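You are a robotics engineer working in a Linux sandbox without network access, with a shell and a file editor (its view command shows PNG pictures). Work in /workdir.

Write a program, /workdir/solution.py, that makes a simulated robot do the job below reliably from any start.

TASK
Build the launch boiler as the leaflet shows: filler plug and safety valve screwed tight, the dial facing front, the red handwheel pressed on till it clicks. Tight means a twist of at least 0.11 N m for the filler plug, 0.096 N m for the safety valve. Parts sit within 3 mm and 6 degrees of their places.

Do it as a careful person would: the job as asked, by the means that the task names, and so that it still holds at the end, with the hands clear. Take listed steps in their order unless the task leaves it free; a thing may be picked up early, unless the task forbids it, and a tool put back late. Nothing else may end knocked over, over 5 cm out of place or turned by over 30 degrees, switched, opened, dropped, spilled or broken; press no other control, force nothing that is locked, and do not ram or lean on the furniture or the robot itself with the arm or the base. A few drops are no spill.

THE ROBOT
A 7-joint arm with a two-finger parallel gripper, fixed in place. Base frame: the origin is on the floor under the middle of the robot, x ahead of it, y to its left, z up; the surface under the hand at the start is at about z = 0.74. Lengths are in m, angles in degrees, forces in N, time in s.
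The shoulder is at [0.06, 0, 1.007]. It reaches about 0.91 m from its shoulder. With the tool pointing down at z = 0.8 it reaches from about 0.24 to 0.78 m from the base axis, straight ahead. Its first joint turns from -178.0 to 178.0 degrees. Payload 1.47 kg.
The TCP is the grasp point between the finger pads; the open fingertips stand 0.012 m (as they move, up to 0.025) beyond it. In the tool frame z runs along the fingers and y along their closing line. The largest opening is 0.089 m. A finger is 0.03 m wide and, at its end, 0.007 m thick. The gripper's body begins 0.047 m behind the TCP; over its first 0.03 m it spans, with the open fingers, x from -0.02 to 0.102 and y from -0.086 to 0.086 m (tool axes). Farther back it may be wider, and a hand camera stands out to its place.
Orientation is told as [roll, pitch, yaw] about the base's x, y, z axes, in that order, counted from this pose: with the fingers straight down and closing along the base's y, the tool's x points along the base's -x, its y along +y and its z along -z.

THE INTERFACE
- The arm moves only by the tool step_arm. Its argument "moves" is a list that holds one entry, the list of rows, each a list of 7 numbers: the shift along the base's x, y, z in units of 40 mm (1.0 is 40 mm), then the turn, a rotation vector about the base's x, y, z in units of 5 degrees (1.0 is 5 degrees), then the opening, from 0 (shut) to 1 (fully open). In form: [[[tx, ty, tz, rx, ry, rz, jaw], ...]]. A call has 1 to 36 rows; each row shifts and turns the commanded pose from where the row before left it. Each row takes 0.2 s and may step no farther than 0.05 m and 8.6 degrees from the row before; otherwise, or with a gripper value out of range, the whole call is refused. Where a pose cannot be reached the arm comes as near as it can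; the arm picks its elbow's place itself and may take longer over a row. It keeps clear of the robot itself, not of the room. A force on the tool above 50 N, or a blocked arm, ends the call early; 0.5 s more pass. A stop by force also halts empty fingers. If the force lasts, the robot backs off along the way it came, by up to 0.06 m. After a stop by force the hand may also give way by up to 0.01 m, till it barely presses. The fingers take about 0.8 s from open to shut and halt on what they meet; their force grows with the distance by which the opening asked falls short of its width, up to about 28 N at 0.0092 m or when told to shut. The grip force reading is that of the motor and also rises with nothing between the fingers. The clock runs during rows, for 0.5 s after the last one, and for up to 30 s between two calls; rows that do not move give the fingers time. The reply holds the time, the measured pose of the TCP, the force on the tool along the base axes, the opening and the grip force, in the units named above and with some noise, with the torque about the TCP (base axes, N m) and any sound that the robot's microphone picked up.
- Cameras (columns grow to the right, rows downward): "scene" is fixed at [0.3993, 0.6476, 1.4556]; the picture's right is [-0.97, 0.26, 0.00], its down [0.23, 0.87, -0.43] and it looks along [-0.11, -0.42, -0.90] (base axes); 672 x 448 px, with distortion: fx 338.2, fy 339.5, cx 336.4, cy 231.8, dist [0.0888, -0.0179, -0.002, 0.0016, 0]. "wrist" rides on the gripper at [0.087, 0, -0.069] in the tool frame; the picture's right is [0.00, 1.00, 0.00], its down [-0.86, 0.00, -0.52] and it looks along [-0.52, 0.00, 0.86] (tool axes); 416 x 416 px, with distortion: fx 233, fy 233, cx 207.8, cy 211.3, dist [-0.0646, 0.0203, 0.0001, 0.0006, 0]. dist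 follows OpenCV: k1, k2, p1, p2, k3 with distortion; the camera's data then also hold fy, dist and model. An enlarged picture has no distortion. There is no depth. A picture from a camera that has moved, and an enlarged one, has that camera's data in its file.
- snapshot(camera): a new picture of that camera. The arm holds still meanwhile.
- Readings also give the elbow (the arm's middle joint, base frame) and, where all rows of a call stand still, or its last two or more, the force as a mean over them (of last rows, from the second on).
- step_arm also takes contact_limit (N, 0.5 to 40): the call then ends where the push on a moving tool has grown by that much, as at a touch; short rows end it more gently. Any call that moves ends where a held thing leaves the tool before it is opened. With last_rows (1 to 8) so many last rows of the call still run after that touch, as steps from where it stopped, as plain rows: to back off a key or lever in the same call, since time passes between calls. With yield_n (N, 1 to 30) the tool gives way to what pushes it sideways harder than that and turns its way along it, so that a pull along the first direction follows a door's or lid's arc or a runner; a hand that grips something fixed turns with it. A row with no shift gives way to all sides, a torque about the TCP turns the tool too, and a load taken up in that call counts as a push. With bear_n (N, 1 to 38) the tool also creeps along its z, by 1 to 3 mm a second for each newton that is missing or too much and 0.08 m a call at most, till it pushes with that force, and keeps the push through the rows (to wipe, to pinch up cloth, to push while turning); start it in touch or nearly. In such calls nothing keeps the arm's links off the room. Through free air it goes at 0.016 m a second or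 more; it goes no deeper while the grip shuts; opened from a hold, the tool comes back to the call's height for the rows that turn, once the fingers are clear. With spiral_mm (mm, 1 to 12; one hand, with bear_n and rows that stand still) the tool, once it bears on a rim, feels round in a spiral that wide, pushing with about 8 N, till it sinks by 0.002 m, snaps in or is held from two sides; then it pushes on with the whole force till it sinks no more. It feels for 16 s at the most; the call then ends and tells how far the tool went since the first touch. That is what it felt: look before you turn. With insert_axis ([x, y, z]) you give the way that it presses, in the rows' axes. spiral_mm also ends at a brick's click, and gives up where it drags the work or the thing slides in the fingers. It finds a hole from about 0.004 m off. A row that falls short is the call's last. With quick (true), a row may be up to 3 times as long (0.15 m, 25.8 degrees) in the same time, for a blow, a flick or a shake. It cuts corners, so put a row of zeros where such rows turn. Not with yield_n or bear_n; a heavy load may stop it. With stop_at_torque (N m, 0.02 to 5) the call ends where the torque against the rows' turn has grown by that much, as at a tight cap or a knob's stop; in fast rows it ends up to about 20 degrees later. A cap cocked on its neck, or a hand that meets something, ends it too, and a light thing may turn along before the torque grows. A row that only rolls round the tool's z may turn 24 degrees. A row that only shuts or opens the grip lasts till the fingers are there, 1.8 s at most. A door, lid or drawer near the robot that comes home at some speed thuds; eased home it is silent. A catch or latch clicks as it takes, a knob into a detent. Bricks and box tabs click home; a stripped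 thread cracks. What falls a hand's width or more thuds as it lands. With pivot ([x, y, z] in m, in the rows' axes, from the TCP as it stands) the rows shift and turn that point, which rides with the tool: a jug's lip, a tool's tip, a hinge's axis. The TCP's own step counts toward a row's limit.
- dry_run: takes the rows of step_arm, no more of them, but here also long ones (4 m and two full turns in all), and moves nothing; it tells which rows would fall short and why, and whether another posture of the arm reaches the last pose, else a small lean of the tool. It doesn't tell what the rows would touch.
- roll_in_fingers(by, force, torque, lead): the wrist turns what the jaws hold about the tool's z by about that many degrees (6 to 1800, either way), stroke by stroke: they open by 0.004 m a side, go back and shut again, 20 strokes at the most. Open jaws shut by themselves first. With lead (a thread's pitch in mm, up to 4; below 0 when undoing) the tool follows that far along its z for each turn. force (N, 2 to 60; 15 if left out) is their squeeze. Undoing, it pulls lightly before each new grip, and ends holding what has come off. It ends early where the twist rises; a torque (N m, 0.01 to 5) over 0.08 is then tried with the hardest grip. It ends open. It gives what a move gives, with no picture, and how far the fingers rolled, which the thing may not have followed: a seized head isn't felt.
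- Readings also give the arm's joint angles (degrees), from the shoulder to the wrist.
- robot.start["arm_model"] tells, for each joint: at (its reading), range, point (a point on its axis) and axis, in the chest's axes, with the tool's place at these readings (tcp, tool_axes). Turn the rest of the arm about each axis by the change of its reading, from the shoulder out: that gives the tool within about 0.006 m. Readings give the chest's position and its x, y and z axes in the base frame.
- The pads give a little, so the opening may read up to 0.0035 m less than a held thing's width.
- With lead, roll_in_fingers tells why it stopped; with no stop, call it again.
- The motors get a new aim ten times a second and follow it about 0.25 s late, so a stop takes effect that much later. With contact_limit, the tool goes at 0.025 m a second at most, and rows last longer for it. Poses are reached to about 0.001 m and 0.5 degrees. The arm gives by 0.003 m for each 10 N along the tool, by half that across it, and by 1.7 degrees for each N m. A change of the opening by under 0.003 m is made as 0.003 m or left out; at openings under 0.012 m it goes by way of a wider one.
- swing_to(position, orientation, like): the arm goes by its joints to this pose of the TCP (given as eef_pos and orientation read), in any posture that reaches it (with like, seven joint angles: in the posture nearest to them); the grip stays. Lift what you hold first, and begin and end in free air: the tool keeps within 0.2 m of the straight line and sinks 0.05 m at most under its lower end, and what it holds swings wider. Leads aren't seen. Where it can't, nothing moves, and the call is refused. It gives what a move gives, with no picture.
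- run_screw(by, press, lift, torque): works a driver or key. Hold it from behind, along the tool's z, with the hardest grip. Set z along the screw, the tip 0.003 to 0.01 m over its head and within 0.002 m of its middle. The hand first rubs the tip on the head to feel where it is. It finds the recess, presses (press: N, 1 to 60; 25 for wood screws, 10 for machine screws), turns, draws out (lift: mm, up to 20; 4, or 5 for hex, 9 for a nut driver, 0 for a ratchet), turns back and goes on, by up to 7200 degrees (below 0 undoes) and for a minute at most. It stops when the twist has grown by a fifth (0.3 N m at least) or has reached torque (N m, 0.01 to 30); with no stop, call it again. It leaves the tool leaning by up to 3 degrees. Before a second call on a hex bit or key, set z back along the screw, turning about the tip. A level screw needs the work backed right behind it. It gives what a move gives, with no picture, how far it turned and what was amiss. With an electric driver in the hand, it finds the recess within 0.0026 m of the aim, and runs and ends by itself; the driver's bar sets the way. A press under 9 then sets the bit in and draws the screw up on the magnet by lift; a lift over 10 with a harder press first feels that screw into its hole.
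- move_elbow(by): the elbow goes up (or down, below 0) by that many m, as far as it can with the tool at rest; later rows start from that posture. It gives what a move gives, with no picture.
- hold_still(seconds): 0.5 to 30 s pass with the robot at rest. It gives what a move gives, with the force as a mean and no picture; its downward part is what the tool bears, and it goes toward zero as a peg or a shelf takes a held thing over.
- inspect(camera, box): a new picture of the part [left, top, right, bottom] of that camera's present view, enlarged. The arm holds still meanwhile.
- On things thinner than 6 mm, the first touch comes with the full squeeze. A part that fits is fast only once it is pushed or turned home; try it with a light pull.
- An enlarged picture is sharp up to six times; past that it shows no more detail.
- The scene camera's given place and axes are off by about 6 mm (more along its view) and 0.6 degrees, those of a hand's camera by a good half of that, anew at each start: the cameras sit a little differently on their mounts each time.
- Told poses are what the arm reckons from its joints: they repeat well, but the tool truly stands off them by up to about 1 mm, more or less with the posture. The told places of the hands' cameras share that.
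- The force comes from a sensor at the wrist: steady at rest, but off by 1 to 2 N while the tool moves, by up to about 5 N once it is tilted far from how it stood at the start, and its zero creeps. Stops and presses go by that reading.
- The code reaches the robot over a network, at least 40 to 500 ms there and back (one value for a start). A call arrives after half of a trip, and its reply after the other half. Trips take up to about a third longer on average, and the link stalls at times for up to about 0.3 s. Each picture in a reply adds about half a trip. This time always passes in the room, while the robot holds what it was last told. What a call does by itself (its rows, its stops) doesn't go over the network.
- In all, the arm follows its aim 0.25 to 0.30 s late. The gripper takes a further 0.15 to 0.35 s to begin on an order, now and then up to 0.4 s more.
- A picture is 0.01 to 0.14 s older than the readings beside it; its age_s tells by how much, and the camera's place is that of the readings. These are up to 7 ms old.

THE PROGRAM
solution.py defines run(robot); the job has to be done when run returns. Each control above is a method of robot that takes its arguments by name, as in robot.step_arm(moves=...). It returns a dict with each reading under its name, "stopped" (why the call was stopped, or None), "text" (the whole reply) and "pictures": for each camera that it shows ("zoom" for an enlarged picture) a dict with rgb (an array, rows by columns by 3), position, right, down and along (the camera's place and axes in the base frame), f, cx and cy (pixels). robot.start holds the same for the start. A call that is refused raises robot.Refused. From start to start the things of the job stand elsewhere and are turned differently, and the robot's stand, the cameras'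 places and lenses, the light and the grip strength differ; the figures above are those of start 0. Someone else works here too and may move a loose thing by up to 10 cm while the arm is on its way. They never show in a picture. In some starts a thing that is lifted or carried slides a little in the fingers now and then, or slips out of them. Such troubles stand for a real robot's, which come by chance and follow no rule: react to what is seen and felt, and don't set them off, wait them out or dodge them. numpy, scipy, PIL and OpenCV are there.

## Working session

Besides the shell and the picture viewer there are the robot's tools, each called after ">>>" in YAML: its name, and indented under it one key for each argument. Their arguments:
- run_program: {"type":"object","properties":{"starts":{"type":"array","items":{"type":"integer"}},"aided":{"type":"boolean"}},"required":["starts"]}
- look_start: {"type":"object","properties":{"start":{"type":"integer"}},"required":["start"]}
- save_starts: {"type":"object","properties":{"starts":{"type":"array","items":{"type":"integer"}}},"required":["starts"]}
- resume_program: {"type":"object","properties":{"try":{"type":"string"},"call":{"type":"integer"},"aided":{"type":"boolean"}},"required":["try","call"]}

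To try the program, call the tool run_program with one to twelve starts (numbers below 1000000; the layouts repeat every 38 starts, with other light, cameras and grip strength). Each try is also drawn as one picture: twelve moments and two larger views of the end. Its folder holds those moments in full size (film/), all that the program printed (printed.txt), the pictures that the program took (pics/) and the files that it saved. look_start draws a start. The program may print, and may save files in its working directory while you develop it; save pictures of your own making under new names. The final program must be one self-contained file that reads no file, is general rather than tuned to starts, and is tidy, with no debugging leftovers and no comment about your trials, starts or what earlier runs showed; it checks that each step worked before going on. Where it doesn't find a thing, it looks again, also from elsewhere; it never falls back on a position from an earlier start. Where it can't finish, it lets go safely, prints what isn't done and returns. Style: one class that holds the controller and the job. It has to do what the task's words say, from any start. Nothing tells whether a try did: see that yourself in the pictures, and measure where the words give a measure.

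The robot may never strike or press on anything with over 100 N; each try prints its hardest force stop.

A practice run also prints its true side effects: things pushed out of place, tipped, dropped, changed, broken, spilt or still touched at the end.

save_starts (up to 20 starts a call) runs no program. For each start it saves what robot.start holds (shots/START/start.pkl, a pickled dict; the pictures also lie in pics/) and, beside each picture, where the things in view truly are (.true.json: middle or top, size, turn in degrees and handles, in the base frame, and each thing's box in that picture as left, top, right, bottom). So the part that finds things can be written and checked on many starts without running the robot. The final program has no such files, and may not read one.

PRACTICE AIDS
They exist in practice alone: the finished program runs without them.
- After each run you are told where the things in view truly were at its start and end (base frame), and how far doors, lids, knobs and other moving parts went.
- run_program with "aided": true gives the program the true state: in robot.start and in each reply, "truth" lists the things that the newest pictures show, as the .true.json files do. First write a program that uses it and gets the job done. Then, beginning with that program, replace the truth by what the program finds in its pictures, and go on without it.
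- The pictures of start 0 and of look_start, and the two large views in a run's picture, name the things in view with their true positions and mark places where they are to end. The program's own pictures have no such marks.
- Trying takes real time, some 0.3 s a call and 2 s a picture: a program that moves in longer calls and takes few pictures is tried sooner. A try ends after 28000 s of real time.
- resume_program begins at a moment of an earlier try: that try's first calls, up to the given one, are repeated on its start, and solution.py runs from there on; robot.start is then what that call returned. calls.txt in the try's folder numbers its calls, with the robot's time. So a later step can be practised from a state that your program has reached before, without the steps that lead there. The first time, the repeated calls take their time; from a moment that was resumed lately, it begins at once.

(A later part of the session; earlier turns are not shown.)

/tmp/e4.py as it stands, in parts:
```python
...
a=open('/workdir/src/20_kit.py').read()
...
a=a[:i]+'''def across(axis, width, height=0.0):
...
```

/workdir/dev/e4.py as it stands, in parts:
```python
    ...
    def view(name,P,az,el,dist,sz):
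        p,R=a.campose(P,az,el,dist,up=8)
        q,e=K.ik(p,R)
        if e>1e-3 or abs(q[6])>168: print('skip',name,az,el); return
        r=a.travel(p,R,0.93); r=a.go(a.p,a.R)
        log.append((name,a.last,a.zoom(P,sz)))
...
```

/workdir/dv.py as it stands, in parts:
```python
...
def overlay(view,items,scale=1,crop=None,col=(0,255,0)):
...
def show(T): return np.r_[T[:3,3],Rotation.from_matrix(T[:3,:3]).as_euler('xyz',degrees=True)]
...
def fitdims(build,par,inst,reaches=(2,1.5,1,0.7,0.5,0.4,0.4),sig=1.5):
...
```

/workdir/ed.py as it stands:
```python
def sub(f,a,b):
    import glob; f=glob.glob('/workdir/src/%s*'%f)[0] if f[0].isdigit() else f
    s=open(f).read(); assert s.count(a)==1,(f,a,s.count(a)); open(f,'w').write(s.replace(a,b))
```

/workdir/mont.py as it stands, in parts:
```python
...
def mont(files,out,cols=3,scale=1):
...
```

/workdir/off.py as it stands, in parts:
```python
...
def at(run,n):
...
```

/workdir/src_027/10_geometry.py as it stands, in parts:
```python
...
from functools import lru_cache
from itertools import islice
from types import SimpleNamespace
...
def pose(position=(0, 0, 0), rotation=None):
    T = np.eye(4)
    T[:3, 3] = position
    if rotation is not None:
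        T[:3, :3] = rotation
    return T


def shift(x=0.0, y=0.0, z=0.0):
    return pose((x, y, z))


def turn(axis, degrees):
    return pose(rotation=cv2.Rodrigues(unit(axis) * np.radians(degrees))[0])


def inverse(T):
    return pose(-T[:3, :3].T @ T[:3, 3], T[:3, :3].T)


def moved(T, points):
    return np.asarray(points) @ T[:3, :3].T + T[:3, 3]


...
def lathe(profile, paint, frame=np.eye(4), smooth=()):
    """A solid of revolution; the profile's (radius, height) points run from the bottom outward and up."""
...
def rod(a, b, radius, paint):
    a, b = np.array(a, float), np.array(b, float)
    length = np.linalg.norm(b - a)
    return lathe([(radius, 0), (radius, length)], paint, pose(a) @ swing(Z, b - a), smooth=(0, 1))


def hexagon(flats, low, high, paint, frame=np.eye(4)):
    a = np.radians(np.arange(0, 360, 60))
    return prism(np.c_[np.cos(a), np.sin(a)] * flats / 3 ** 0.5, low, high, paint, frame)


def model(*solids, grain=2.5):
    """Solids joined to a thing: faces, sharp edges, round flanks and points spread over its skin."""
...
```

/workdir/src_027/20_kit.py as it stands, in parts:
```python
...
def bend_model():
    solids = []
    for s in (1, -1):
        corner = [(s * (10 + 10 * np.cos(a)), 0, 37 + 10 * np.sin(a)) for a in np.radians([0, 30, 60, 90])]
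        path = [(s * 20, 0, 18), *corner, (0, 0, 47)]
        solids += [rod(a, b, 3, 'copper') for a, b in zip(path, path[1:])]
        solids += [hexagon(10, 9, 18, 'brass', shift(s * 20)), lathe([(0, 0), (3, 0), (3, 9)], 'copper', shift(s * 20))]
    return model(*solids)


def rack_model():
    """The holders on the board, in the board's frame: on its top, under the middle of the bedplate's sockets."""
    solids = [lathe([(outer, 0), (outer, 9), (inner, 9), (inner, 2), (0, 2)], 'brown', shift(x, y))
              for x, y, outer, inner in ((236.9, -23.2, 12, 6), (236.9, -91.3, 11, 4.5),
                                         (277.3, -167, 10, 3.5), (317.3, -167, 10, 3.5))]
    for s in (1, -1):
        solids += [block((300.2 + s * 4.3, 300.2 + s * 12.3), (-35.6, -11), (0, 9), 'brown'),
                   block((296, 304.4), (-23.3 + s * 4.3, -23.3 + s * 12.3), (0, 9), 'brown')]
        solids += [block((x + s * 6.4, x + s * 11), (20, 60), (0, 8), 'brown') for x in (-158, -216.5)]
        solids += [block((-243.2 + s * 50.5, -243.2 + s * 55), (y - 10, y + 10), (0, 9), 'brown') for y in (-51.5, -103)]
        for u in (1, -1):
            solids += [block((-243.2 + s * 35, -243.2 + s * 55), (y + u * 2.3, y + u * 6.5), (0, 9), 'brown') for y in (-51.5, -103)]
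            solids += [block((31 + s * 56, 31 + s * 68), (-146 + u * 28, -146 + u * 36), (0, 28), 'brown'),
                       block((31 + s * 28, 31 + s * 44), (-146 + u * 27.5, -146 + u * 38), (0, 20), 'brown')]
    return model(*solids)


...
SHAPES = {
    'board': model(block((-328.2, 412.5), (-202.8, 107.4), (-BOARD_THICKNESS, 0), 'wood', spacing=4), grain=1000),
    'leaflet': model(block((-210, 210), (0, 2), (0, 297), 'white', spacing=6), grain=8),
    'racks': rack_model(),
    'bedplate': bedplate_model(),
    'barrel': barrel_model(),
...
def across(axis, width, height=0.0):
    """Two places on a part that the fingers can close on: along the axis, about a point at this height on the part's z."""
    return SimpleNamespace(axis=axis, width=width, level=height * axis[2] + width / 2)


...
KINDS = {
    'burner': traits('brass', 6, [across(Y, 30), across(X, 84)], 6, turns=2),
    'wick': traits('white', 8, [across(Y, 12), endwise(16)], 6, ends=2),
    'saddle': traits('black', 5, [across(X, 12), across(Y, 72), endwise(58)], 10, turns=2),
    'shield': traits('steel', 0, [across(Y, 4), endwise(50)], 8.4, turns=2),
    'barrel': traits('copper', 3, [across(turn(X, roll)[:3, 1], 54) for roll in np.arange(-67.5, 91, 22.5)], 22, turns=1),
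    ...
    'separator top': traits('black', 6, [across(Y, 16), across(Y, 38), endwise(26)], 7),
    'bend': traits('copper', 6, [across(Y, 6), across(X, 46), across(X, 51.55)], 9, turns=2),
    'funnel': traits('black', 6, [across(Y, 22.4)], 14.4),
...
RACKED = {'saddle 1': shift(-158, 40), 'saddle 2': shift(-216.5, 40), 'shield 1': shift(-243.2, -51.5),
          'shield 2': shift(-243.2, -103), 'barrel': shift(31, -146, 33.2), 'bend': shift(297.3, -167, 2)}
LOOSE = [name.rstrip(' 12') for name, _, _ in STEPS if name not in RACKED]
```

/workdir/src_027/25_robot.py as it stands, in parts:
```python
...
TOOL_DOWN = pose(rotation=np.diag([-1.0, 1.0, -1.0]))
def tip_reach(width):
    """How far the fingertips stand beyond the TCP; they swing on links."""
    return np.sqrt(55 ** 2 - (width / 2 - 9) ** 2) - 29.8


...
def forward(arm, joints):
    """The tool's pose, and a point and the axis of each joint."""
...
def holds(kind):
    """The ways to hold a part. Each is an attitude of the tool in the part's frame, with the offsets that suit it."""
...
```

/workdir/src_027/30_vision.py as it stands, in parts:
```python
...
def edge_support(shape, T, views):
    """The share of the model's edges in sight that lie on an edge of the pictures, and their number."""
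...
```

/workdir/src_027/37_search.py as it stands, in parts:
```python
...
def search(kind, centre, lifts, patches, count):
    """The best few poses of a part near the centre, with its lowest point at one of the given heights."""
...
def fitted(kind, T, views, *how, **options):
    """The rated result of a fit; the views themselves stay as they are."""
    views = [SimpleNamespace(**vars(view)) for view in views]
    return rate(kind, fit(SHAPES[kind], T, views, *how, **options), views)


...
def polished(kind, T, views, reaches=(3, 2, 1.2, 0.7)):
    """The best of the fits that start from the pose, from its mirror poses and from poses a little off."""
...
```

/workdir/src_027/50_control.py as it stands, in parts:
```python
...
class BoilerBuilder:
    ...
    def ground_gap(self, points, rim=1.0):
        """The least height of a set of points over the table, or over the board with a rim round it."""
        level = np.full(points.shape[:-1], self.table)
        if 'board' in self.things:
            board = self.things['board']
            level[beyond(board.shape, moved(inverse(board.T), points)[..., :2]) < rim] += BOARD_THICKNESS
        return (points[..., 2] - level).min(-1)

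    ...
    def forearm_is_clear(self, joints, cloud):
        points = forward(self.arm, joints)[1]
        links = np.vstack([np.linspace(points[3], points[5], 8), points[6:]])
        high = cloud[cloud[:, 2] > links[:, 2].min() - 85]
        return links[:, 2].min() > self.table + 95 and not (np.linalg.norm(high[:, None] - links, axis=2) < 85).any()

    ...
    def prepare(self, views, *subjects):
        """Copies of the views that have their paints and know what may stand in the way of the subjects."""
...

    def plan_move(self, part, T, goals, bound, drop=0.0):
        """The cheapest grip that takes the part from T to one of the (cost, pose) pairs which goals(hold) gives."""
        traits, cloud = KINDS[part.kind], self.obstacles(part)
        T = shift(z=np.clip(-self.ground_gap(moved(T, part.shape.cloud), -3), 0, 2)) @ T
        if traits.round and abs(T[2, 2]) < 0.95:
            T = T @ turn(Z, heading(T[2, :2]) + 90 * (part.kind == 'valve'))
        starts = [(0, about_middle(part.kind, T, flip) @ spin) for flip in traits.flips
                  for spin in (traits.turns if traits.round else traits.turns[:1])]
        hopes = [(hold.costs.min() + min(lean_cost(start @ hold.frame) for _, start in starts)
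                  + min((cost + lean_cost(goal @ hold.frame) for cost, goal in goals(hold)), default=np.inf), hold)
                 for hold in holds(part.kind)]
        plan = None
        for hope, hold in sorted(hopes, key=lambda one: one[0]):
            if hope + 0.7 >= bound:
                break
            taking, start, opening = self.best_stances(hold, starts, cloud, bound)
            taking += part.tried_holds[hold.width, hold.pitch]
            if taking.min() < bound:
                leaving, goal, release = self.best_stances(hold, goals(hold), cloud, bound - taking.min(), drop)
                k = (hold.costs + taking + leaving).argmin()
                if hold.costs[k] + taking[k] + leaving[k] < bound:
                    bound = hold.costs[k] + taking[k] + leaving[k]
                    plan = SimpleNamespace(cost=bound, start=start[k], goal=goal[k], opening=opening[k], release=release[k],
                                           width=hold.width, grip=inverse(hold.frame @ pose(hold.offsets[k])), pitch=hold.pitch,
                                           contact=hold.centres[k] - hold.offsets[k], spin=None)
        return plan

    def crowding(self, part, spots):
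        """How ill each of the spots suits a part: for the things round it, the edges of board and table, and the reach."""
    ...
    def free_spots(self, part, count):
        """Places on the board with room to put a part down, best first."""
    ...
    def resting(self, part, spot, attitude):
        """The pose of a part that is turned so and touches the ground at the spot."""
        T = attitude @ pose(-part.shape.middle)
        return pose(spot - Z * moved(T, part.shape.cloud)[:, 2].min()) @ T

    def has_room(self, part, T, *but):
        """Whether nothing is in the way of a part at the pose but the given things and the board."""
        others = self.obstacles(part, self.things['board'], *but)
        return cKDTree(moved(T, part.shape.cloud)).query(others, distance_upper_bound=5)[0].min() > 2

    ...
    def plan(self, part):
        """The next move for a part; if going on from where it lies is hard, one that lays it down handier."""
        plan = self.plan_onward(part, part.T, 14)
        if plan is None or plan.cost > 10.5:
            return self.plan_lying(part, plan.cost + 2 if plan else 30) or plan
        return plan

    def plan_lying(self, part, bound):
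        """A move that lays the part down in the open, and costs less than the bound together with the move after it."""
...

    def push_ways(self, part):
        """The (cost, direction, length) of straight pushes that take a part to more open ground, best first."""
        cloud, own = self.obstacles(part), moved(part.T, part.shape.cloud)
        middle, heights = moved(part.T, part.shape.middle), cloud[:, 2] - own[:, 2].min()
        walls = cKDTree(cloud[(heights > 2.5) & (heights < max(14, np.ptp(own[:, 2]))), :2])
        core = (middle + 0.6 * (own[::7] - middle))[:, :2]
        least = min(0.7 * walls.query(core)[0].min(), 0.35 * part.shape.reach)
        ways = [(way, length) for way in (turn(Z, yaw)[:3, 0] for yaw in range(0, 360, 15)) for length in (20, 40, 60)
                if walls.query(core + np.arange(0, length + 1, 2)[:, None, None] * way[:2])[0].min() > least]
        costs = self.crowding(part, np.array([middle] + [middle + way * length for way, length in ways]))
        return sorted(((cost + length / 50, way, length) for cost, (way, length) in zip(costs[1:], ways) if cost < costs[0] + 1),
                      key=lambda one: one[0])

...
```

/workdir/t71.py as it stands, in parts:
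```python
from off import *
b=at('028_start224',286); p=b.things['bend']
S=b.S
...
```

View /workdir/v/a.png

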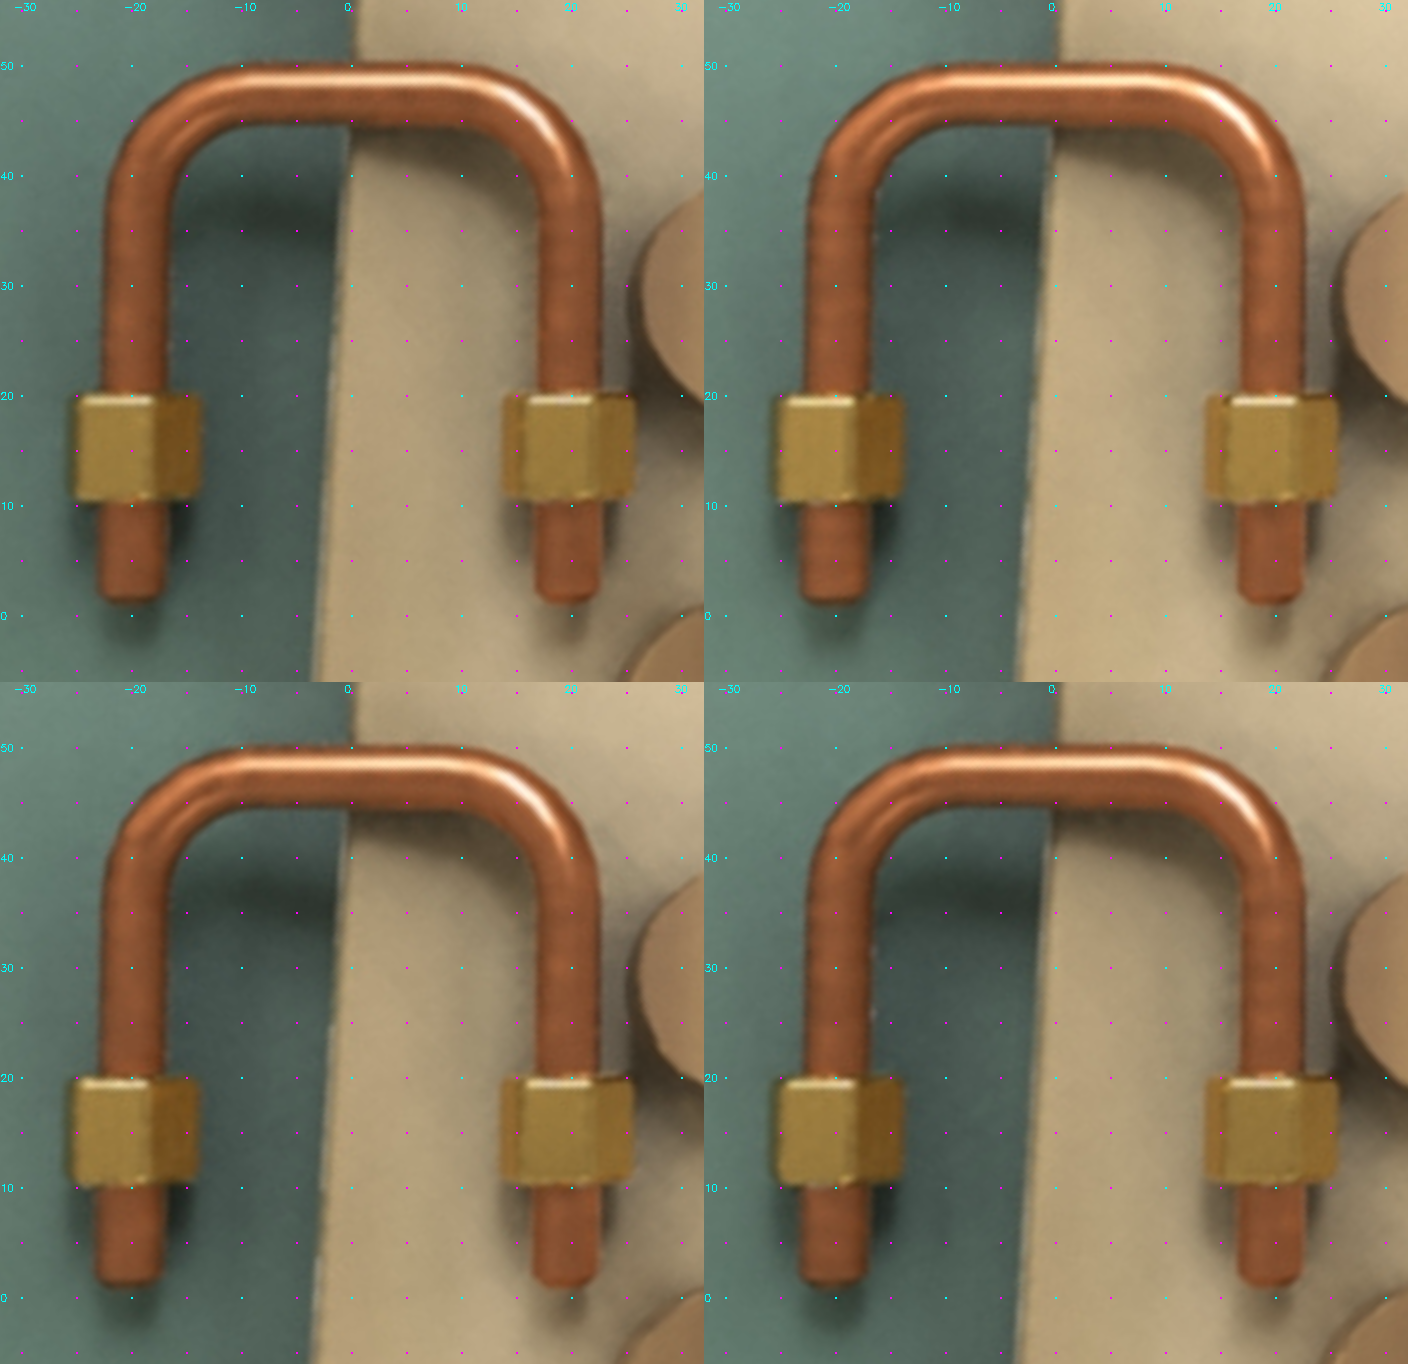

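```bash
cd /workdir && cat > t72.py <<'E'
from off import *
def build(q):
    solids = []
    for s in (1, -1):
        corner = [(s * (q.h-q.c + q.c * np.cos(a)), 0, q.top-q.c + q.c * np.sin(a)) for a in np.radians([0, 22.5, 45, 67.5, 90])]
        path = [(s * q.h, 0, q.hi), *corner, (0, 0, q.top)]
        solids += [rod(a, b, q.r, 'copper') for a, b in zip(path, path[1:])]
        solids += [hexagon(q.f, q.lo, q.hi, 'brass', shift(s * q.h)), lathe([(0, 0), (q.r-0.8,0),(q.r, 0.8), (q.r, q.lo)], 'copper', shift(s * q.h),smooth=(1,2))]
    return model(*solids)
b=at('028_start224',286); p=b.things['bend']
inst=[]
for n in (258,264,270,276,282,285,288,291,294,297,300,303):
    k=b.S.get(n+2) 
    T=k['things']['bend'] if k and k['things'].get('bend') is not None else None
    if T is None: continue
    inst.append([T,[b.view(n),b.view(n+1)],(3,3,3,5,5,5)])
print(len(inst))
sh=fitdims(build,dict(h=20,c=12,top=47,hi=19.5,lo=9.7,r=3,f=10.3),inst,reaches=(3,2,1.5,1,0.7,0.5,0.4))
B=b.things['board'].T
for it in inst:
    print(show(inverse(B)@it[0]), b.ground_gap(moved(it[0],sh.cloud),0).round(1), edge_support(SHAPES['bend'],it[0],it[1])[0])
ims=[overlay(v,[(sh,inst[4][0])],scale=700/max(v.rgb.shape[:2])) for v in inst[4][1]]
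mont(ims,'v/a.png',2)
E
python3 t72.py
```

```text
8
h=19.5 c=11.0 top=45.8 hi=18.7 lo=9.3 r=2.8 f=10.3 | sup [0.87, 0.89, 0.9, 0.91, 0.89, 0.87, 0.86, 0.89]
[ 305.71 -200.05   -0.24  -84.09  -17.6    91.19] 1.0 0.46192133
[ 305.76 -200.17   -0.17  -84.4   -17.82   91.15] 1.0 0.45260197
[ 305.84 -200.28   -0.11  -84.78  -17.52   91.2 ] 0.9 0.43376935
[ 305.77 -200.23    0.09  -84.59  -17.55   91.25] 1.2 0.40509197
[ 305.64 -200.18   -0.41  -84.1   -17.12   91.21] 0.6 0.42211995
[ 305.66 -200.43   -0.    -83.32  -17.97   90.84] 1.4 0.40053508
[ 305.71 -200.27   -1.    -84.2   -17.17   91.05] 0.0 0.44772756
[ 305.69 -200.2    -0.17  -84.51  -17.67   91.23] 1.0 0.42091495
```

View /workdir/v/a.png

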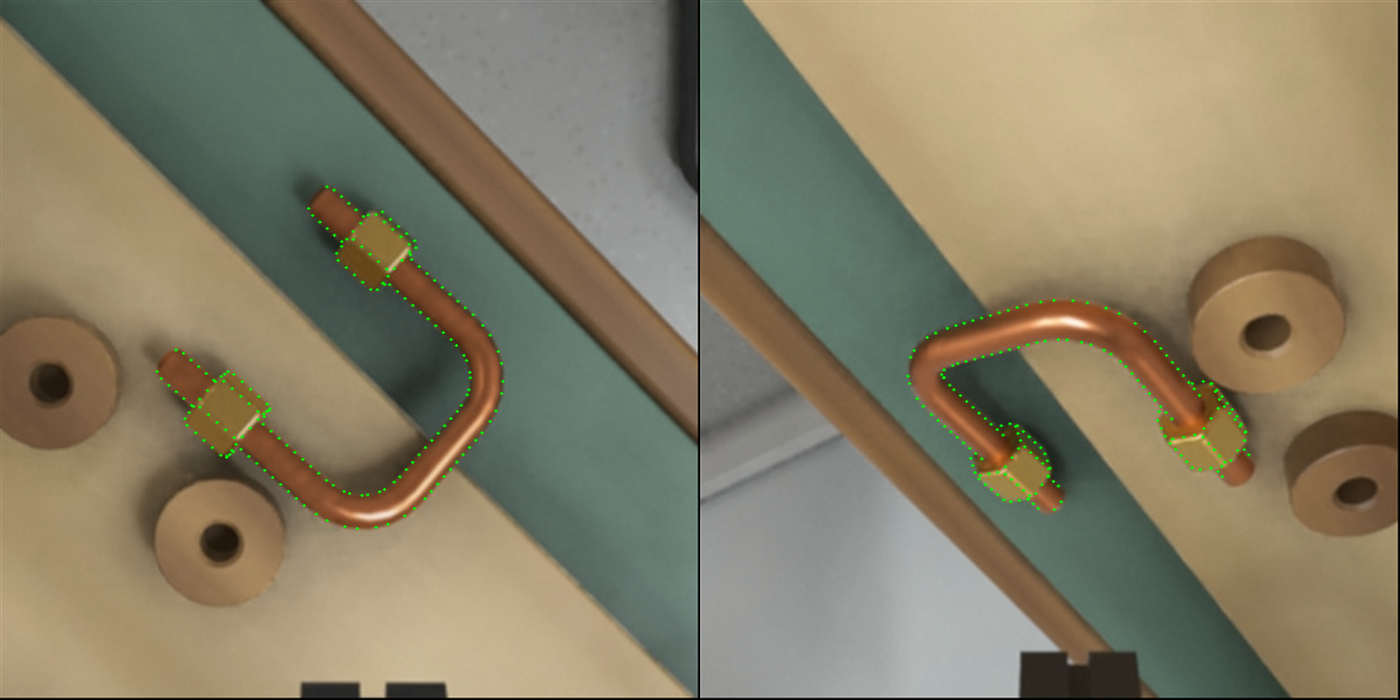

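```bash
cd /workdir && cat > t73.py <<'E'
from off import *
import re
exec(open('t72.py').read().split("b=at(")[0].split('\n',1)[1])
inst=[];Bs=[]
for run in ['028_start%d'%s for s in (216,217,218,219,220,221,222,225,226,227)]:
    L=[l for l in open('runs/%s/log.txt'%run) if 'located bend' in l][0]
    n=int(re.search(r'p(\d+)\]',L).group(1))
    b=at(run,n+1); T=b.things['bend'].T
    vs=b.prepare([b.view(n-1),b.view(n),b.view(n+1)],b.things['bend'])
    inst.append([T,vs,(3,3,3,5,5,5)]); Bs.append(b.things['board'].T)
    for v in vs: v.play=0.6
    del b
sh=fitdims(build,dict(h=19.7,c=11,top=46,hi=18.7,lo=9.3,r=2.9,f=10.3),inst,reaches=(3,2,1.5,1,0.7,0.5,0.4))
for it,B in zip(inst,Bs):
    print(show(inverse(B)@it[0]))
ims=[overlay(v,[(sh,inst[k][0])],scale=480/max(v.rgb.shape[:2])) for k in (0,4) for v in inst[k][1]]
mont(ims,'v/a.png',3)
E
python3 t73.py
```

```text
h=19.6 c=10.9 top=46.1? hi=18.2? lo=9.7? r=2.8 f=10.5 | sup [0.91, 0.92, 0.93, 0.89, 0.92, 0.92, 0.93, 0.92, 0.91, 0.9]
[ 297.27 -165.71   -0.46   -0.19    0.08    0.03]
[ 296.8  -166.28    0.35   -0.04   -0.05   -0.04]
[ 297.17 -166.32   -0.2     0.05    0.05   -0.04]
[ 297.02 -166.41   -1.1    -0.02    0.08    0.05]
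[ 297.23 -164.76   -0.45   -0.01    0.09    0.01]
[ 297.14 -165.7     0.32   -0.07    0.16   -0.05]
[ 296.28 -167.1     0.32   -0.14    0.21  179.99]
[ 296.62 -166.4    -0.54   -0.12   -0.16 -179.95]
[ 297.74 -165.09    0.67   -0.02   -0.02 -179.9 ]
[ 296.55 -166.73    0.34    0.1    -0.16    0.04]
```

View /workdir/v/a.png

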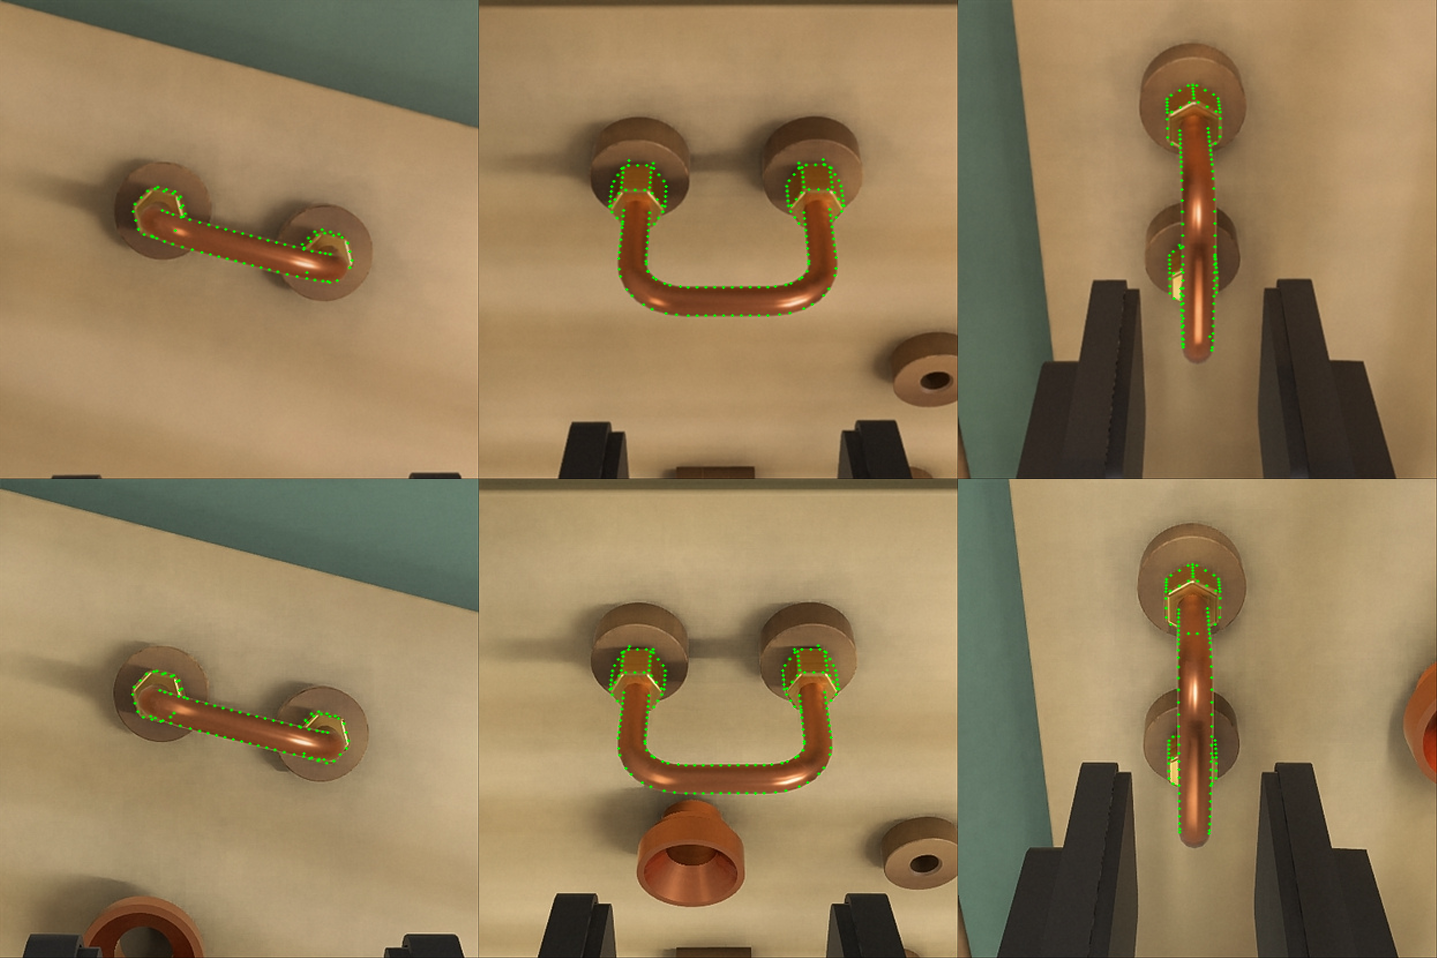

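```bash
cd /workdir && cat > e_now.py <<'E'
from ed import sub
sub('20','''        corner = [(s * (10 + 10 * np.cos(a)), 0, 37 + 10 * np.sin(a)) for a in np.radians([0, 30, 60, 90])]
        path = [(s * 20, 0, 18), *corner, (0, 0, 47)]
        solids += [rod(a, b, 3, 'copper') for a, b in zip(path, path[1:])]
        solids += [hexagon(10, 9, 18, 'brass', shift(s * 20)), lathe([(0, 0), (3, 0), (3, 9)], 'copper', shift(s * 20))]''',
'''        corner = [(s * (8.7 + 11 * np.cos(a)), 0, 35.4 + 11 * np.sin(a)) for a in np.radians([0, 22.5, 45, 67.5, 90])]
        path = [(s * 19.7, 0, 18.6), *corner, (0, 0, 46.4)]
        solids += [rod(a, b, 2.9, 'copper') for a, b in zip(path, path[1:])]
        solids += [hexagon(10.4, 9.4, 18.6, 'brass', shift(s * 19.7)),
                   lathe([(0, 0), (2.1, 0), (2.9, 0.8), (2.9, 9.4)], 'copper', shift(s * 19.7), smooth=(2, 3))]''')
sub('20',"[across(Y, 6), across(X, 46), across(X, 51.55)]","[across(Y, 5.8), across(X, 45.2), across(X, 51.4)]")
sub('20',"'bend': shift(297.3, -167, 2)}","'bend': shift(297, -166.5)}")
sub('20','''    solids = [lathe([(outer, 0), (outer, 9), (inner, 9), (inner, 2), (0, 2)], 'brown', shift(x, y))
              for x, y, outer, inner in ((236.9, -23.2, 12, 6), (236.9, -91.3, 11, 4.5),
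                                         (277.3, -167, 10, 3.5), (317.3, -167, 10, 3.5))]''',
'''    solids = [lathe([(outer, 0), (outer, 9), (inner, 9), (inner, floor), (0, floor)], 'brown', shift(x, y))
              for x, y, outer, inner, floor in ((236.9, -23.2, 12, 6, 2), (236.9, -91.3, 11, 4.5, 2),
                                                (277.2, -166.5, 10, 3.5, 0), (316.8, -166.5, 10, 3.5, 0))]''')
sub('50','''        points = forward(self.arm, joints)[1]
        links = np.vstack([np.linspace(points[3], points[5], 8), points[6:]])
        high = cloud[cloud[:, 2] > links[:, 2].min() - 85]
        return links[:, 2].min() > self.table + 95 and not (np.linalg.norm(high[:, None] - links, axis=2) < 85).any()''',
'''        points = forward(self.arm, joints)[1]
        forearm, lowest = np.linspace(points[3], points[5], 8), points[[3, 5, 6], 2].min()
        high = cloud[cloud[:, 2] > lowest - 85]
        return lowest > self.table + 95 and not (np.linalg.norm(high[:, None] - forearm, axis=2) < 85).any()''')
sub('50','''    def plan_move(self, part, T, goals, bound, drop=0.0):''','''    def plan_move(self, part, T, goals, bound, drop=0.0, makeshift=False):''')
sub('50','''                 for hold in holds(part.kind)]''','''                 for hold in (pinches(part.shape, T) if makeshift else holds(part.kind))]''')
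sub('50','''            return self.plan_lying(part, plan.cost + 2 if plan else 30) or plan
        return plan
''','''            return self.plan_lying(part, plan.cost + 2 if plan else 30) or plan or self.plan_rescue(part)
        return plan
''')
sub('50','''    def push_ways(self, part):''','''    def plan_rescue(self, part):
        """A move that lifts a part of an odd shape out of a tight spot by any grip, and puts it down in the open as it lay."""
        spots = self.free_spots(part, 2)
        here, there = self.crowding(part, np.array([moved(part.T, part.shape.middle), spots[1]]))
        if KINDS[part.kind].round or here < there + 0.5:
            return None
        places = [self.resting(part, spot, turn(Z, yaw) @ pose(rotation=part.T[:3, :3])) for spot in spots for yaw in range(0, 360, 60)]
        goals = [(0, T) for T in places if self.has_room(part, T)]
        return self.plan_move(part, part.T, lambda hold: goals, 14, 6.0, makeshift=True)

    def push_ways(self, part):''')
s=open('src/25_robot.py').read().rstrip('\n')
s+='''


def pinches(shape, T):
    """Makeshift holds on a part that lies at T: from above, wherever the pads meet two spots about opposite each other."""
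    found = []
    for yaw, pitch in product(range(0, 180, 6), (0, 30, -30)):
        frame = inverse(T) @ pose(moved(T, shape.middle)) @ turn(Z, yaw) @ turn(Y, pitch) @ TOOL_DOWN
        p = moved(inverse(frame), shape.cloud)
        for x, tip in product(np.arange(-32, 33, 4), np.arange(p[:, 2].min() + 4, p[:, 2].max() + 4, 1.5)[:16]):
            gripped = p[(abs(p[:, 0] - x) < 16) & (p[:, 2] < tip)]
            low, high = gripped[:, 1].min(initial=np.inf), gripped[:, 1].max(initial=-np.inf)
            padded = gripped[(abs(gripped[:, 0] - x) < 13) & (gripped[:, 2] < tip - 3)]
            left, right, width = padded[padded[:, 1] < low + 0.3], padded[padded[:, 1] > high - 0.3], round(high - low, 1)
            if len(left) and len(right) and 3 < width < 76:
                skew = np.linalg.norm((left[:, None] - right)[..., ::2], axis=2).min() / width
                centre = (left.mean(0) + right.mean(0)) / 2 * (1, 0, 1)
                cost = 8 * skew + abs(centre[0]) / 15 + 1 / (tip - centre[2] - 2.3)
                found += [SimpleNamespace(frame=frame @ shift(y=(low + high) / 2) @ side, width=width, pitch=pitch,
                                          costs=np.array([cost]), centres=moved(side, [centre]),
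                                          offsets=moved(side, [(x, 0, tip - tip_reach(width))]))
                          for side in (turn(Z, 0), turn(Z, 180)) if skew < 0.25]
    return found


'''
open('src/25_robot.py','w').write(s)
sub('10','from itertools import islice','from itertools import islice, product')
E
python3 e_now.py; tail -c 300 src_027/25_robot.py | od -c | tail -3; head -c 200 src/30_vision.py
cat > t74.py <<'E'
from off import *
import time
b=at('028_start223',226); p=b.things['funnel top']
def sh(pl):
    if pl is None: return None
    t=pl.start@inverse(pl.grip)
    return ('cost %.1f w%.1f pitch %.0f open %.0f'%(pl.cost,pl.width,pl.pitch,pl.opening), t[:3,2].round(2), moved(inverse(pl.start)@t,pl.contact).round(1), (inverse(pl.start)@t)[:3,1].round(2), 'final' if pl.spin is not None else 'via')
t=time.time(); print(sh(b.plan(p)),time.time()-t)
for n in (258,264,270,276,282,285):
    b=at('028_start224',n+1); p=b.things['bend']
    vs=b.prepare([b.view(n),b.view(n+1)],p)
    for v in vs: v.play=0.6
    one=polished('bend',fitted('bend',p.T,vs,(4,3,2,1.2,0.7)).T,vs); p.T=one.T
    print(n,show(inverse(b.things['board'].T)@p.T),one.support, b.ground_gap(moved(p.T,p.shape.cloud),0))
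    t=time.time(); print('  plan',sh(b.plan(p)),time.time()-t)
    t=time.time(); print('  rescue',sh(b.plan_rescue(p)),time.time()-t, len(pinches(p.shape,p.T)))
E
python3 t74.py
```

```text
0000420   ,       1   8   0   )   )   ]  \n                   r   e   t
0000440   u   r   n       f   o   u   n   d  \n  \n  \n
0000454
# ------------------------------------------------------------------ pictures

PACKING = {np.dtype(np.uint8): 255, np.dtype(np.int16): 4096}


def stitched(tiles):
    """Enlarged pictures from one pl('cost 2.4 w30.0 pitch 15 open 43', array([ 0.26, -0.  , -0.97]), array([-0.,  0., 17.]), array([0., 1., 0.]), 'final') 6.290874242782593
258 [ 284.51 -194.83    0.81  -94.41  -18.14  120.56] 0.89876544 -0.4320952026832856
  plan None 2.926327705383301
  rescue None 1.7117033004760742 1760
264 [ 301.38 -194.25   -0.28  -91.01  -17.98  114.3 ] 0.89127296 -0.491154873625419
  plan ('cost 9.4 w5.9 pitch 30 open 10', array([ 0.48, -0.15, -0.87]), array([19.6, -0. , 34.2]), array([-0.95, -0.31, -0.05]), 'via') 2.6074304580688477
  rescue ('cost 9.4 w5.9 pitch 30 open 10', array([ 0.48, -0.15, -0.87]), array([19.6, -0. , 34.2]), array([-0.95, -0.31, -0.05]), 'via') 1.8231112957000732 1842
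270 [ 316.75 -191.35   -0.59  -89.42  -17.91  114.91] 0.90601754 -0.3681522228139329
  plan None 2.6432735919952393
  rescue None 1.8808379173278809 2276
276 [ 317.32 -190.81   -0.71  -89.44  -17.86  115.9 ] 0.89973617 -0.4766602331418426
  plan ('cost 4.8 w5.7 pitch 30 open 12', array([-0.15, -0.48, -0.87]), array([-4.3, -0.6, 46.4]), array([-0.02,  0.  ,  1.  ]), 'via') 2.855199098587036
  rescue ('cost 4.8 w5.7 pitch 30 open 12', array([-0.15, -0.48, -0.87]), array([-4.3, -0.6, 46.4]), array([-0.02,  0.  ,  1.  ]), 'via') 1.9910855293273926 2378
282 [ 306.44 -200.02   -1.36  -83.89  -18.05   91.01] 0.85359484 -0.21823460040070586
  plan ('cost 6.1 w50.1 pitch 0 open 56', array([ 0.,  0., -1.]), array([-13.3,  -0.4,  24.6]), array([-0.07, -0.13, -0.99]), 'via') 4.052927732467651
  rescue ('cost 6.1 w50.1 pitch 0 open 56', array([ 0.,  0., -1.]), array([-13.3,  -0.4,  24.6]), array([-0.07, -0.13, -0.99]), 'via') 2.9196841716766357 2316
285 [ 306.5  -199.73   -1.71  -84.12  -18.08   91.23] 0.85604113 -0.6176455567352832
  plan ('cost 6.7 w48.2 pitch 0 open 61', array([ 0., -0., -1.]), array([13.3, -0.2, 24.5]), array([-0.07, -0.12, -0.99]), 'via') 2.8664379119873047
  rescue ('cost 6.7 w48.2 pitch 0 open 61', array([ 0., -0., -1.]), array([13.3, -0.2, 24.5]), array([-0.07, -0.12, -0.99]), 'via') 2.057356834411621 2204
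```

```bash
cd /workdir && for r in 216 218; do echo == $r; cut -c1-150 runs/028_start$r/log.txt | grep -E 'wick|gone|not ' | head -24; done; sed -n 150,336p src/37_search.py
```

```text
== 216
[82 96s p25] found wick (-171.2 -132.9 16.3 | 179.9 -4.6 -135.0) s0.67 i0.73 o0.05
the wick 2 was not found
[231 410s p57] located wick 1 (-170.9 -133.0 16.7 | 179.5 -10.0 -134.9) s0.86 i0.68 o0.01 moved 0.5
[231 410s p57] plan wick 1 final cost 2.7 pitch 0 w12 open 25/25 tip [0. 0. 8.] lean 0 0
[274 498s p62] sits wick 1 s0.93 n52 best 0.93 (0.1 0.0 -0.5 | -0.5 0.4 -3.7)
[274 498s p62] == done wick 1 cpu 118 rss 338
the wick 2 was not found
[429 684s p92] found wick (-259.4 -79.1 0.1 | 0.7 52.8 45.2) s0.72 i0.48 o0.11
[436 709s p95] located wick 2 (-258.8 -78.9 1.1 | 0.4 -167.2 45.2) s0.95 i0.39 o0.00 moved 1.1
[436 709s p95] plan wick 2 final cost 3.1 pitch 0 w12 open 25/25 tip [-2.  0.  8.] lean 0 0
[474 785s p100] sits wick 2 s0.91 n52 best 0.91 (0.0 0.0 -0.1 | -0.0 0.0 -0.0)
[474 785s p100] == done wick 2 cpu 161 rss 338
[697 1234s p139] sits wick 1 s0.94 n53 best 0.94 (0.3 0.1 0.3 | -0.8 1.3 0.3)
[698 1234s p140] sits wick 2 s0.92 n52 best 0.92 (-0.0 0.0 -0.1 | -0.5 0.1 0.0)
== 218
[85 92s p25] found wick (-91.5 -153.1 16.0 | 179.2 84.7 40.4) s0.75 i0.60 o0.01
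the wick 2 was not found
[216 336s p51] located wick 1 (-91.4 -152.9 0.4 | 0.9 60.3 45.0) s0.96 i0.66 o0.01 moved 0.5
[216 336s p51] plan wick 1 final cost 2.7 pitch 0 w12 open 25/25 tip [0. 0. 8.] lean 1 0
[254 417s p56] sits wick 1 s0.88 n52 best 0.88 (0.5 -0.2 0.7 | 0.1 1.6 -0.0)
[254 417s p56] == done wick 1 cpu 147 rss 347
[326 488s p71] found wick (-225.1 -151.7 0.7 | 0.3 -58.9 44.9) s0.70 i0.65 o0.08
[333 511s p74] located wick 2 (-225.2 -151.7 1.1 | 0.4 83.7 44.9) s0.87 i0.70 o0.01 moved 0.4
[333 511s p74] plan wick 2 final cost 2.7 pitch 0 w12 open 25/25 tip [0. 0. 8.] lean 0 0
[372 585s p79] sits wick 2 s0.89 n52 best 0.89 (0.3 -0.2 0.1 | 0.1 0.8 0.2)
[372 585s p79] == done wick 2 cpu 170 rss 347
    corners = project(view, moved(T, shape.faces[front])) * scale
    low = corners.min((0, 1)) - 12
    labels = np.full(np.ceil(corners.max((0, 1)) + 12 - low).astype(int)[::-1], 255, np.uint8)
    for face, paint in zip(np.rint(corners - low).astype(np.int32), shape.paints[front]):
        cv2.fillConvexPoly(labels, face, PAINTS.index(paint))
    pixels = (np.stack(np.meshgrid(*map(np.arange, labels.shape[::-1])), -1) + low) / scale
    paints, seen = sample(view.paints, pixels), sample(open_pixels(view), pixels) > 0.9
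    away = cv2.distanceTransform((labels == 255).astype(np.uint8), cv2.DIST_L2, 3)
    inside, round_it = seen & (away == 0), seen & (away > 3) & (away < 9)
    if inside.sum() < 30 or round_it.sum() < 30:
        return None
    return paints[inside, labels[inside]].mean(), paints[round_it, np.bincount(labels[inside]).argmax()].mean()


def hole_match(shape, T, view):
    """A shield mirrors what is round it and is known by its holes: how well they show, and how well those of one upside down."""
    on_rims = cKDTree(HOLES).query(shape.points)[0] < 5
    rims = SimpleNamespace(**{**vars(shape), 'rounds': [], 'points': shape.points[on_rims], 'tangents': shape.tangents[on_rims]})
    support, count = edge_support(rims, T, [view])
    if count < 40 or abs(unit(view.T[:3, 3] - moved(T, shape.middle)) @ T[:3, 1]) < 0.28:
        return None
    return support, 0.12 + edge_support(rims, T @ about(shape.middle, turn(Y, 180)), [view])[0]


def rate(kind, T, views):
    """How well a pose explains the views: the share of edges found, the paints, and the worth of it all."""
    shape = SHAPES[kind]
    support, count = edge_support(shape, T, views)
    match = hole_match if kind == 'shield' else paint_match
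    matches = [m for m in (match(shape, T, view) for view in views) if m is not None]
    inside, outside = np.mean(matches, axis=0) if matches else (0, 0)
    worth = max(support - 0.3, support / 30) * count / len(views) * (inside - outside + 0.1)
    return SimpleNamespace(kind=kind, T=T, views=views, support=support, count=count, inside=inside, outside=outside, worth=worth)


def has_its_paint(one, margin):
    """Whether a rated pose stands out by the part's paint."""
    return one.inside > max(0.35 if one.support < 0.7 else 0.18, one.outside + margin)


def fitted(kind, T, views, *how, **options):
    """The rated result of a fit; the views themselves stay as they are."""
    views = [SimpleNamespace(**vars(view)) for view in views]
    return rate(kind, fit(SHAPES[kind], T, views, *how, **options), views)


def best_views(views, centre, count=3):
    corners = centre + np.array([(0, 0, 0), (20, 20, 10), (-20, 20, 10), (20, -20, 10), (-20, -20, 10)])
    clear = [view for view in views if in_sight(view, corners).sum() >= 4]
    return sorted(clear, key=lambda view: np.linalg.norm(view.T[:3, 3] - centre) / view.f)[:count]


def about_middle(kind, T, step):
    return T @ about(SHAPES[kind].middle, step)


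def polished(kind, T, views, reaches=(3, 2, 1.2, 0.7)):
    """The best of the fits that start from the pose, from its mirror poses and from poses a little off."""
    shape = SHAPES[kind]
    if kind == 'barrel':
        starts = [about(T[:3, 3], turn(Z, yaw)) @ T @ turn(Z, end) for yaw in (0, 4, -4) for end in (0, 180)]
        T = max((fitted(kind, start, views, (9, 7, 5, 4, 3, 2), (15, 15, 15, 20, 15, 15)) for start in starts),
                key=lambda one: one.support * one.count * one.inside).T
    along = np.eye(3)[(shape.high - shape.low).argmax()] * shape.reach / 7
    steps = [np.eye(4), turn(X, 180), pose(along), pose(-along), swing(Z, T[2, :3] * np.sign(T[2, 2] + 1e-6))]
    steps += {'valve': [turn(Z, a) for a in (15, 30, 45)],
              'dial': [turn(Z, 180)] + [about(37 * Z - shape.middle, turn(Y, a)) for a in range(20, 360, 20) if T[2, 2] < 0.9],
              'shield': [shift(x, 0, 2) @ turn(X, 180) for x in (9, -9)],
              'barrel': [about(-shape.middle, turn(X, a)) for a in range(20, 360, 20)]}.get(kind, [])
    fits = [fitted(kind, about_middle(kind, T, step), views, (4, *reaches), (8, 8, 8, 15, 15, 15)) for step in steps]
    return max(fits, key=lambda one: one.worth)


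def specks(view, blur):
    """Pixels at which a small patch of edges stands out from smooth ground, but not on shields that are known."""
    tones = cv2.GaussianBlur(view.tones / np.float32(PACKING[view.tones.dtype]), (0, 0), max(0.3, blur / 8))
    strength = sum((cv2.Sobel(tones, -1, *order, scale=max(1, blur / 5) / 4) ** 2).sum(2) for order in ((1, 0), (0, 1)))
    edges = strength / (strength + 0.09 ** 2)
    peaks = cv2.GaussianBlur(edges, (0, 0), blur) - cv2.GaussianBlur(edges, (0, 0), 1.7 * blur)
    free = open_pixels(view) & uncovered(view, [solid for solid in view.blockers if solid[0] is SHAPES['shield']], 1)
    tops = peaks >= cv2.dilate(peaks, np.ones((2 * round(blur) + 1,) * 2))
    return np.argwhere(tops & (peaks > 0.02) & (free > 0))[:, ::-1].astype(float)


def zigzags(points, blur):
    """The longest runs, of five to nine of the points, that go zigzag in even steps."""
    if len(points) < 9:
        return []
    tree, found, parts = cKDTree(points), [], set()
    runs = np.array([(a, b, c) for a, *near in tree.query(points, 8)[1] for b in near for c in near if b != c])
    area = abs(np.linalg.det(points[runs[:, 1:]] - points[runs[:, :1]]))
    runs = runs[(area > 8 * blur ** 2) & (area < 110 * blur ** 2)]
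    for length in range(4, 10):
        gaps, nearest = tree.query(points[runs[:, -1]] + points[runs[:, -2]] - points[runs[:, -3]])
        runs = np.c_[runs, nearest][gaps < 1.1 * blur]
        found += [tuple(run) for run in runs if length > 4 and run[0] < run[-1]]
        parts |= {tuple(part) for run in runs for part in (run[1:], run[:-1]) if length > 7}
    return [points[list(run)] for run in found if run not in parts]


def shield_guesses(view, level):
    """Poses of a shield at about the level whose holes would lie on specks of the picture, likeliest first."""
    distance = min(600, np.linalg.norm(onto_level(view, view.size / 2, level) - view.T[:3, 3]))
    camera, guesses = np.array([[view.f, 0, view.centre[0]], [0, view.f, view.centre[1]], [0, 0, 1]]), []
    for blur in np.array([2.2, 3.0]) * view.f / distance:
        for run in zigzags(specks(view, blur), blur):
            for first in range(len(HOLES) - len(run) + 1):
                solved = cv2.solvePnPGeneric(HOLES[first:first + len(run)], run, camera, None, flags=cv2.SOLVEPNP_IPPE)
                guesses += [(len(run) - 5 * error[0] / blur, view.T @ pose(place.ravel(), cv2.Rodrigues(rotation)[0]))
                            for rotation, place, error in zip(*solved[1:]) if error[0] < 0.5 * blur]
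    return [T for _, T in sorted(guesses, key=lambda one: -one[0]) if -50 < moved(T, HOLES[4])[2] - level < 100]


def shield_sightings(views, board):
    """Rated poses of a shield anywhere in the views, best first."""
    rated = []
    for view in views:
        singles = [fitted('shield', T, [view], (5, 3, 2, 1.2, 0.7), (12, 12, 12, 20, 8, 8))
                   for T in shield_guesses(view, board[2, 3] + 15)[:20]]
        for one in sorted(singles, key=lambda one: -one.worth)[:2]:
            others = [other for other in best_views(views, moved(one.T, HOLES[4])) if other is not view]
            rated.append(fitted('shield', one.T, [view] + others, (3, 2, 1.2, 0.7)))
    return sorted(rated, key=lambda one: -one.worth)


def sightings(kind, places, views, board):
    """Rated poses of a part near the places, best first."""
    if kind == 'shield':
        return shield_sightings(views, board)
    rough = []
    for place in places:
        own = best_views(views, place)
        if len(own) > 1:
            patches = [patch_about(view, place) for view in own]
            spot = moved(inverse(board), place)
            by_bedplate = beyond(SHAPES['bedplate'], spot[:2]) < 25
            lifts = board[2, 3] + np.arange(-BOARD_THICKNESS, 29 if by_bedplate else 9, 4)
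            if by_bedplate and spot[2] > 27:
                lifts = place[2] + np.arange(-min(SHAPES[kind].reach, 35) - 14, 19, 4)
            found = search(kind, place, lifts, patches, 3 if len(places) > 1 else 8)
            rough += [(score + 0.3 * (rank == 0), T, own) for rank, (score, T) in enumerate(found)]
    rough.sort(key=lambda one: -one[0])
    rated = [fitted(kind, T, own, (5, 3, 2, 1.2, 0.7), (6, 6, 6, 12, 12, 12)) for _, T, own in rough[:28]]
    return sorted(rated, key=lambda one: -one.worth)


def overlap(shape, T, other, other_T):
    """The share of a shape's skin that lies within another shape or falls in with its skin."""
    relative = inverse(other_T) @ T
    p, normals = moved(relative, shape.skin), shape.skin_normals @ relative[:3, :3].T
    near = beyond(other, p) < 2
    nearest = cKDTree(other.skin).query(p[near])[1] if near.any() else []
    over = ((p[near] - other.skin[nearest]) * other.skin_normals[nearest]).sum(1)
    alike = (normals[near] * other.skin_normals[nearest]).sum(1) > 0.5
    return (over < np.where(alike, 2, -1.5)).sum() / len(p)


def is_possible(one, board, solids):
    """Whether a part at a rated pose keeps out of the ground, the racks and the given (shape, pose) pairs."""
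    own, points = (SHAPES[one.kind], one.T), moved(inverse(board) @ one.T, SHAPES[one.kind].cloud)
    heights = points[:, 2] + BOARD_THICKNESS * (beyond(SHAPES['board'], points[:, :2]) > -3)
    return -heights.min() < max(8, own[0].reach / 7) and all(max(overlap(*own, *other), overlap(*other, *own)) < 0.22
                                                             for other in solids + [(SHAPES['racks'], board)])


def find_parts(kinds, views, board, xs, ys, known, perched):
    """Finds as many of the parts as the views show, the most telling ones first; if `perched`, also on top of what is built."""
    kinds, found = list(kinds), []
    for least in (0.5, 0.42):
        solids, candidates = known + [(SHAPES[one.kind], one.T) for one in found], []
        layers = paint_layers(views, [uncovered(view, solids, 3) & open_pixels(view) for view in views], board, xs, ys, (-5, 7, 19))
        for kind in set(kinds):
            candidates += sightings(kind, moved(board, blobs(layers, xs, ys, kind)[:KINDS[kind].rivals]), views, board)
            if perched and kind != 'shield':
                candidates += sightings(kind, moved(board, perches(kind, views, board, solids)[:6]), views, board)
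        for one in sorted(candidates, key=lambda one: -one.worth):
            shape, taken = SHAPES[one.kind], known + [(SHAPES[other.kind], other.T) for other in found]
            if one.kind in kinds and has_its_paint(one, 0.1) and is_possible(one, board, taken):
                one = max(one, polished(one.kind, one.T, one.views), key=lambda one: one.worth)
                if one.support > least and is_possible(one, board, taken):
                    found.append(one)
                    kinds.remove(one.kind)
                    for view in views:
                        view.blockers.append((shape, one.T))
        if not kinds:
            break
    return found
```

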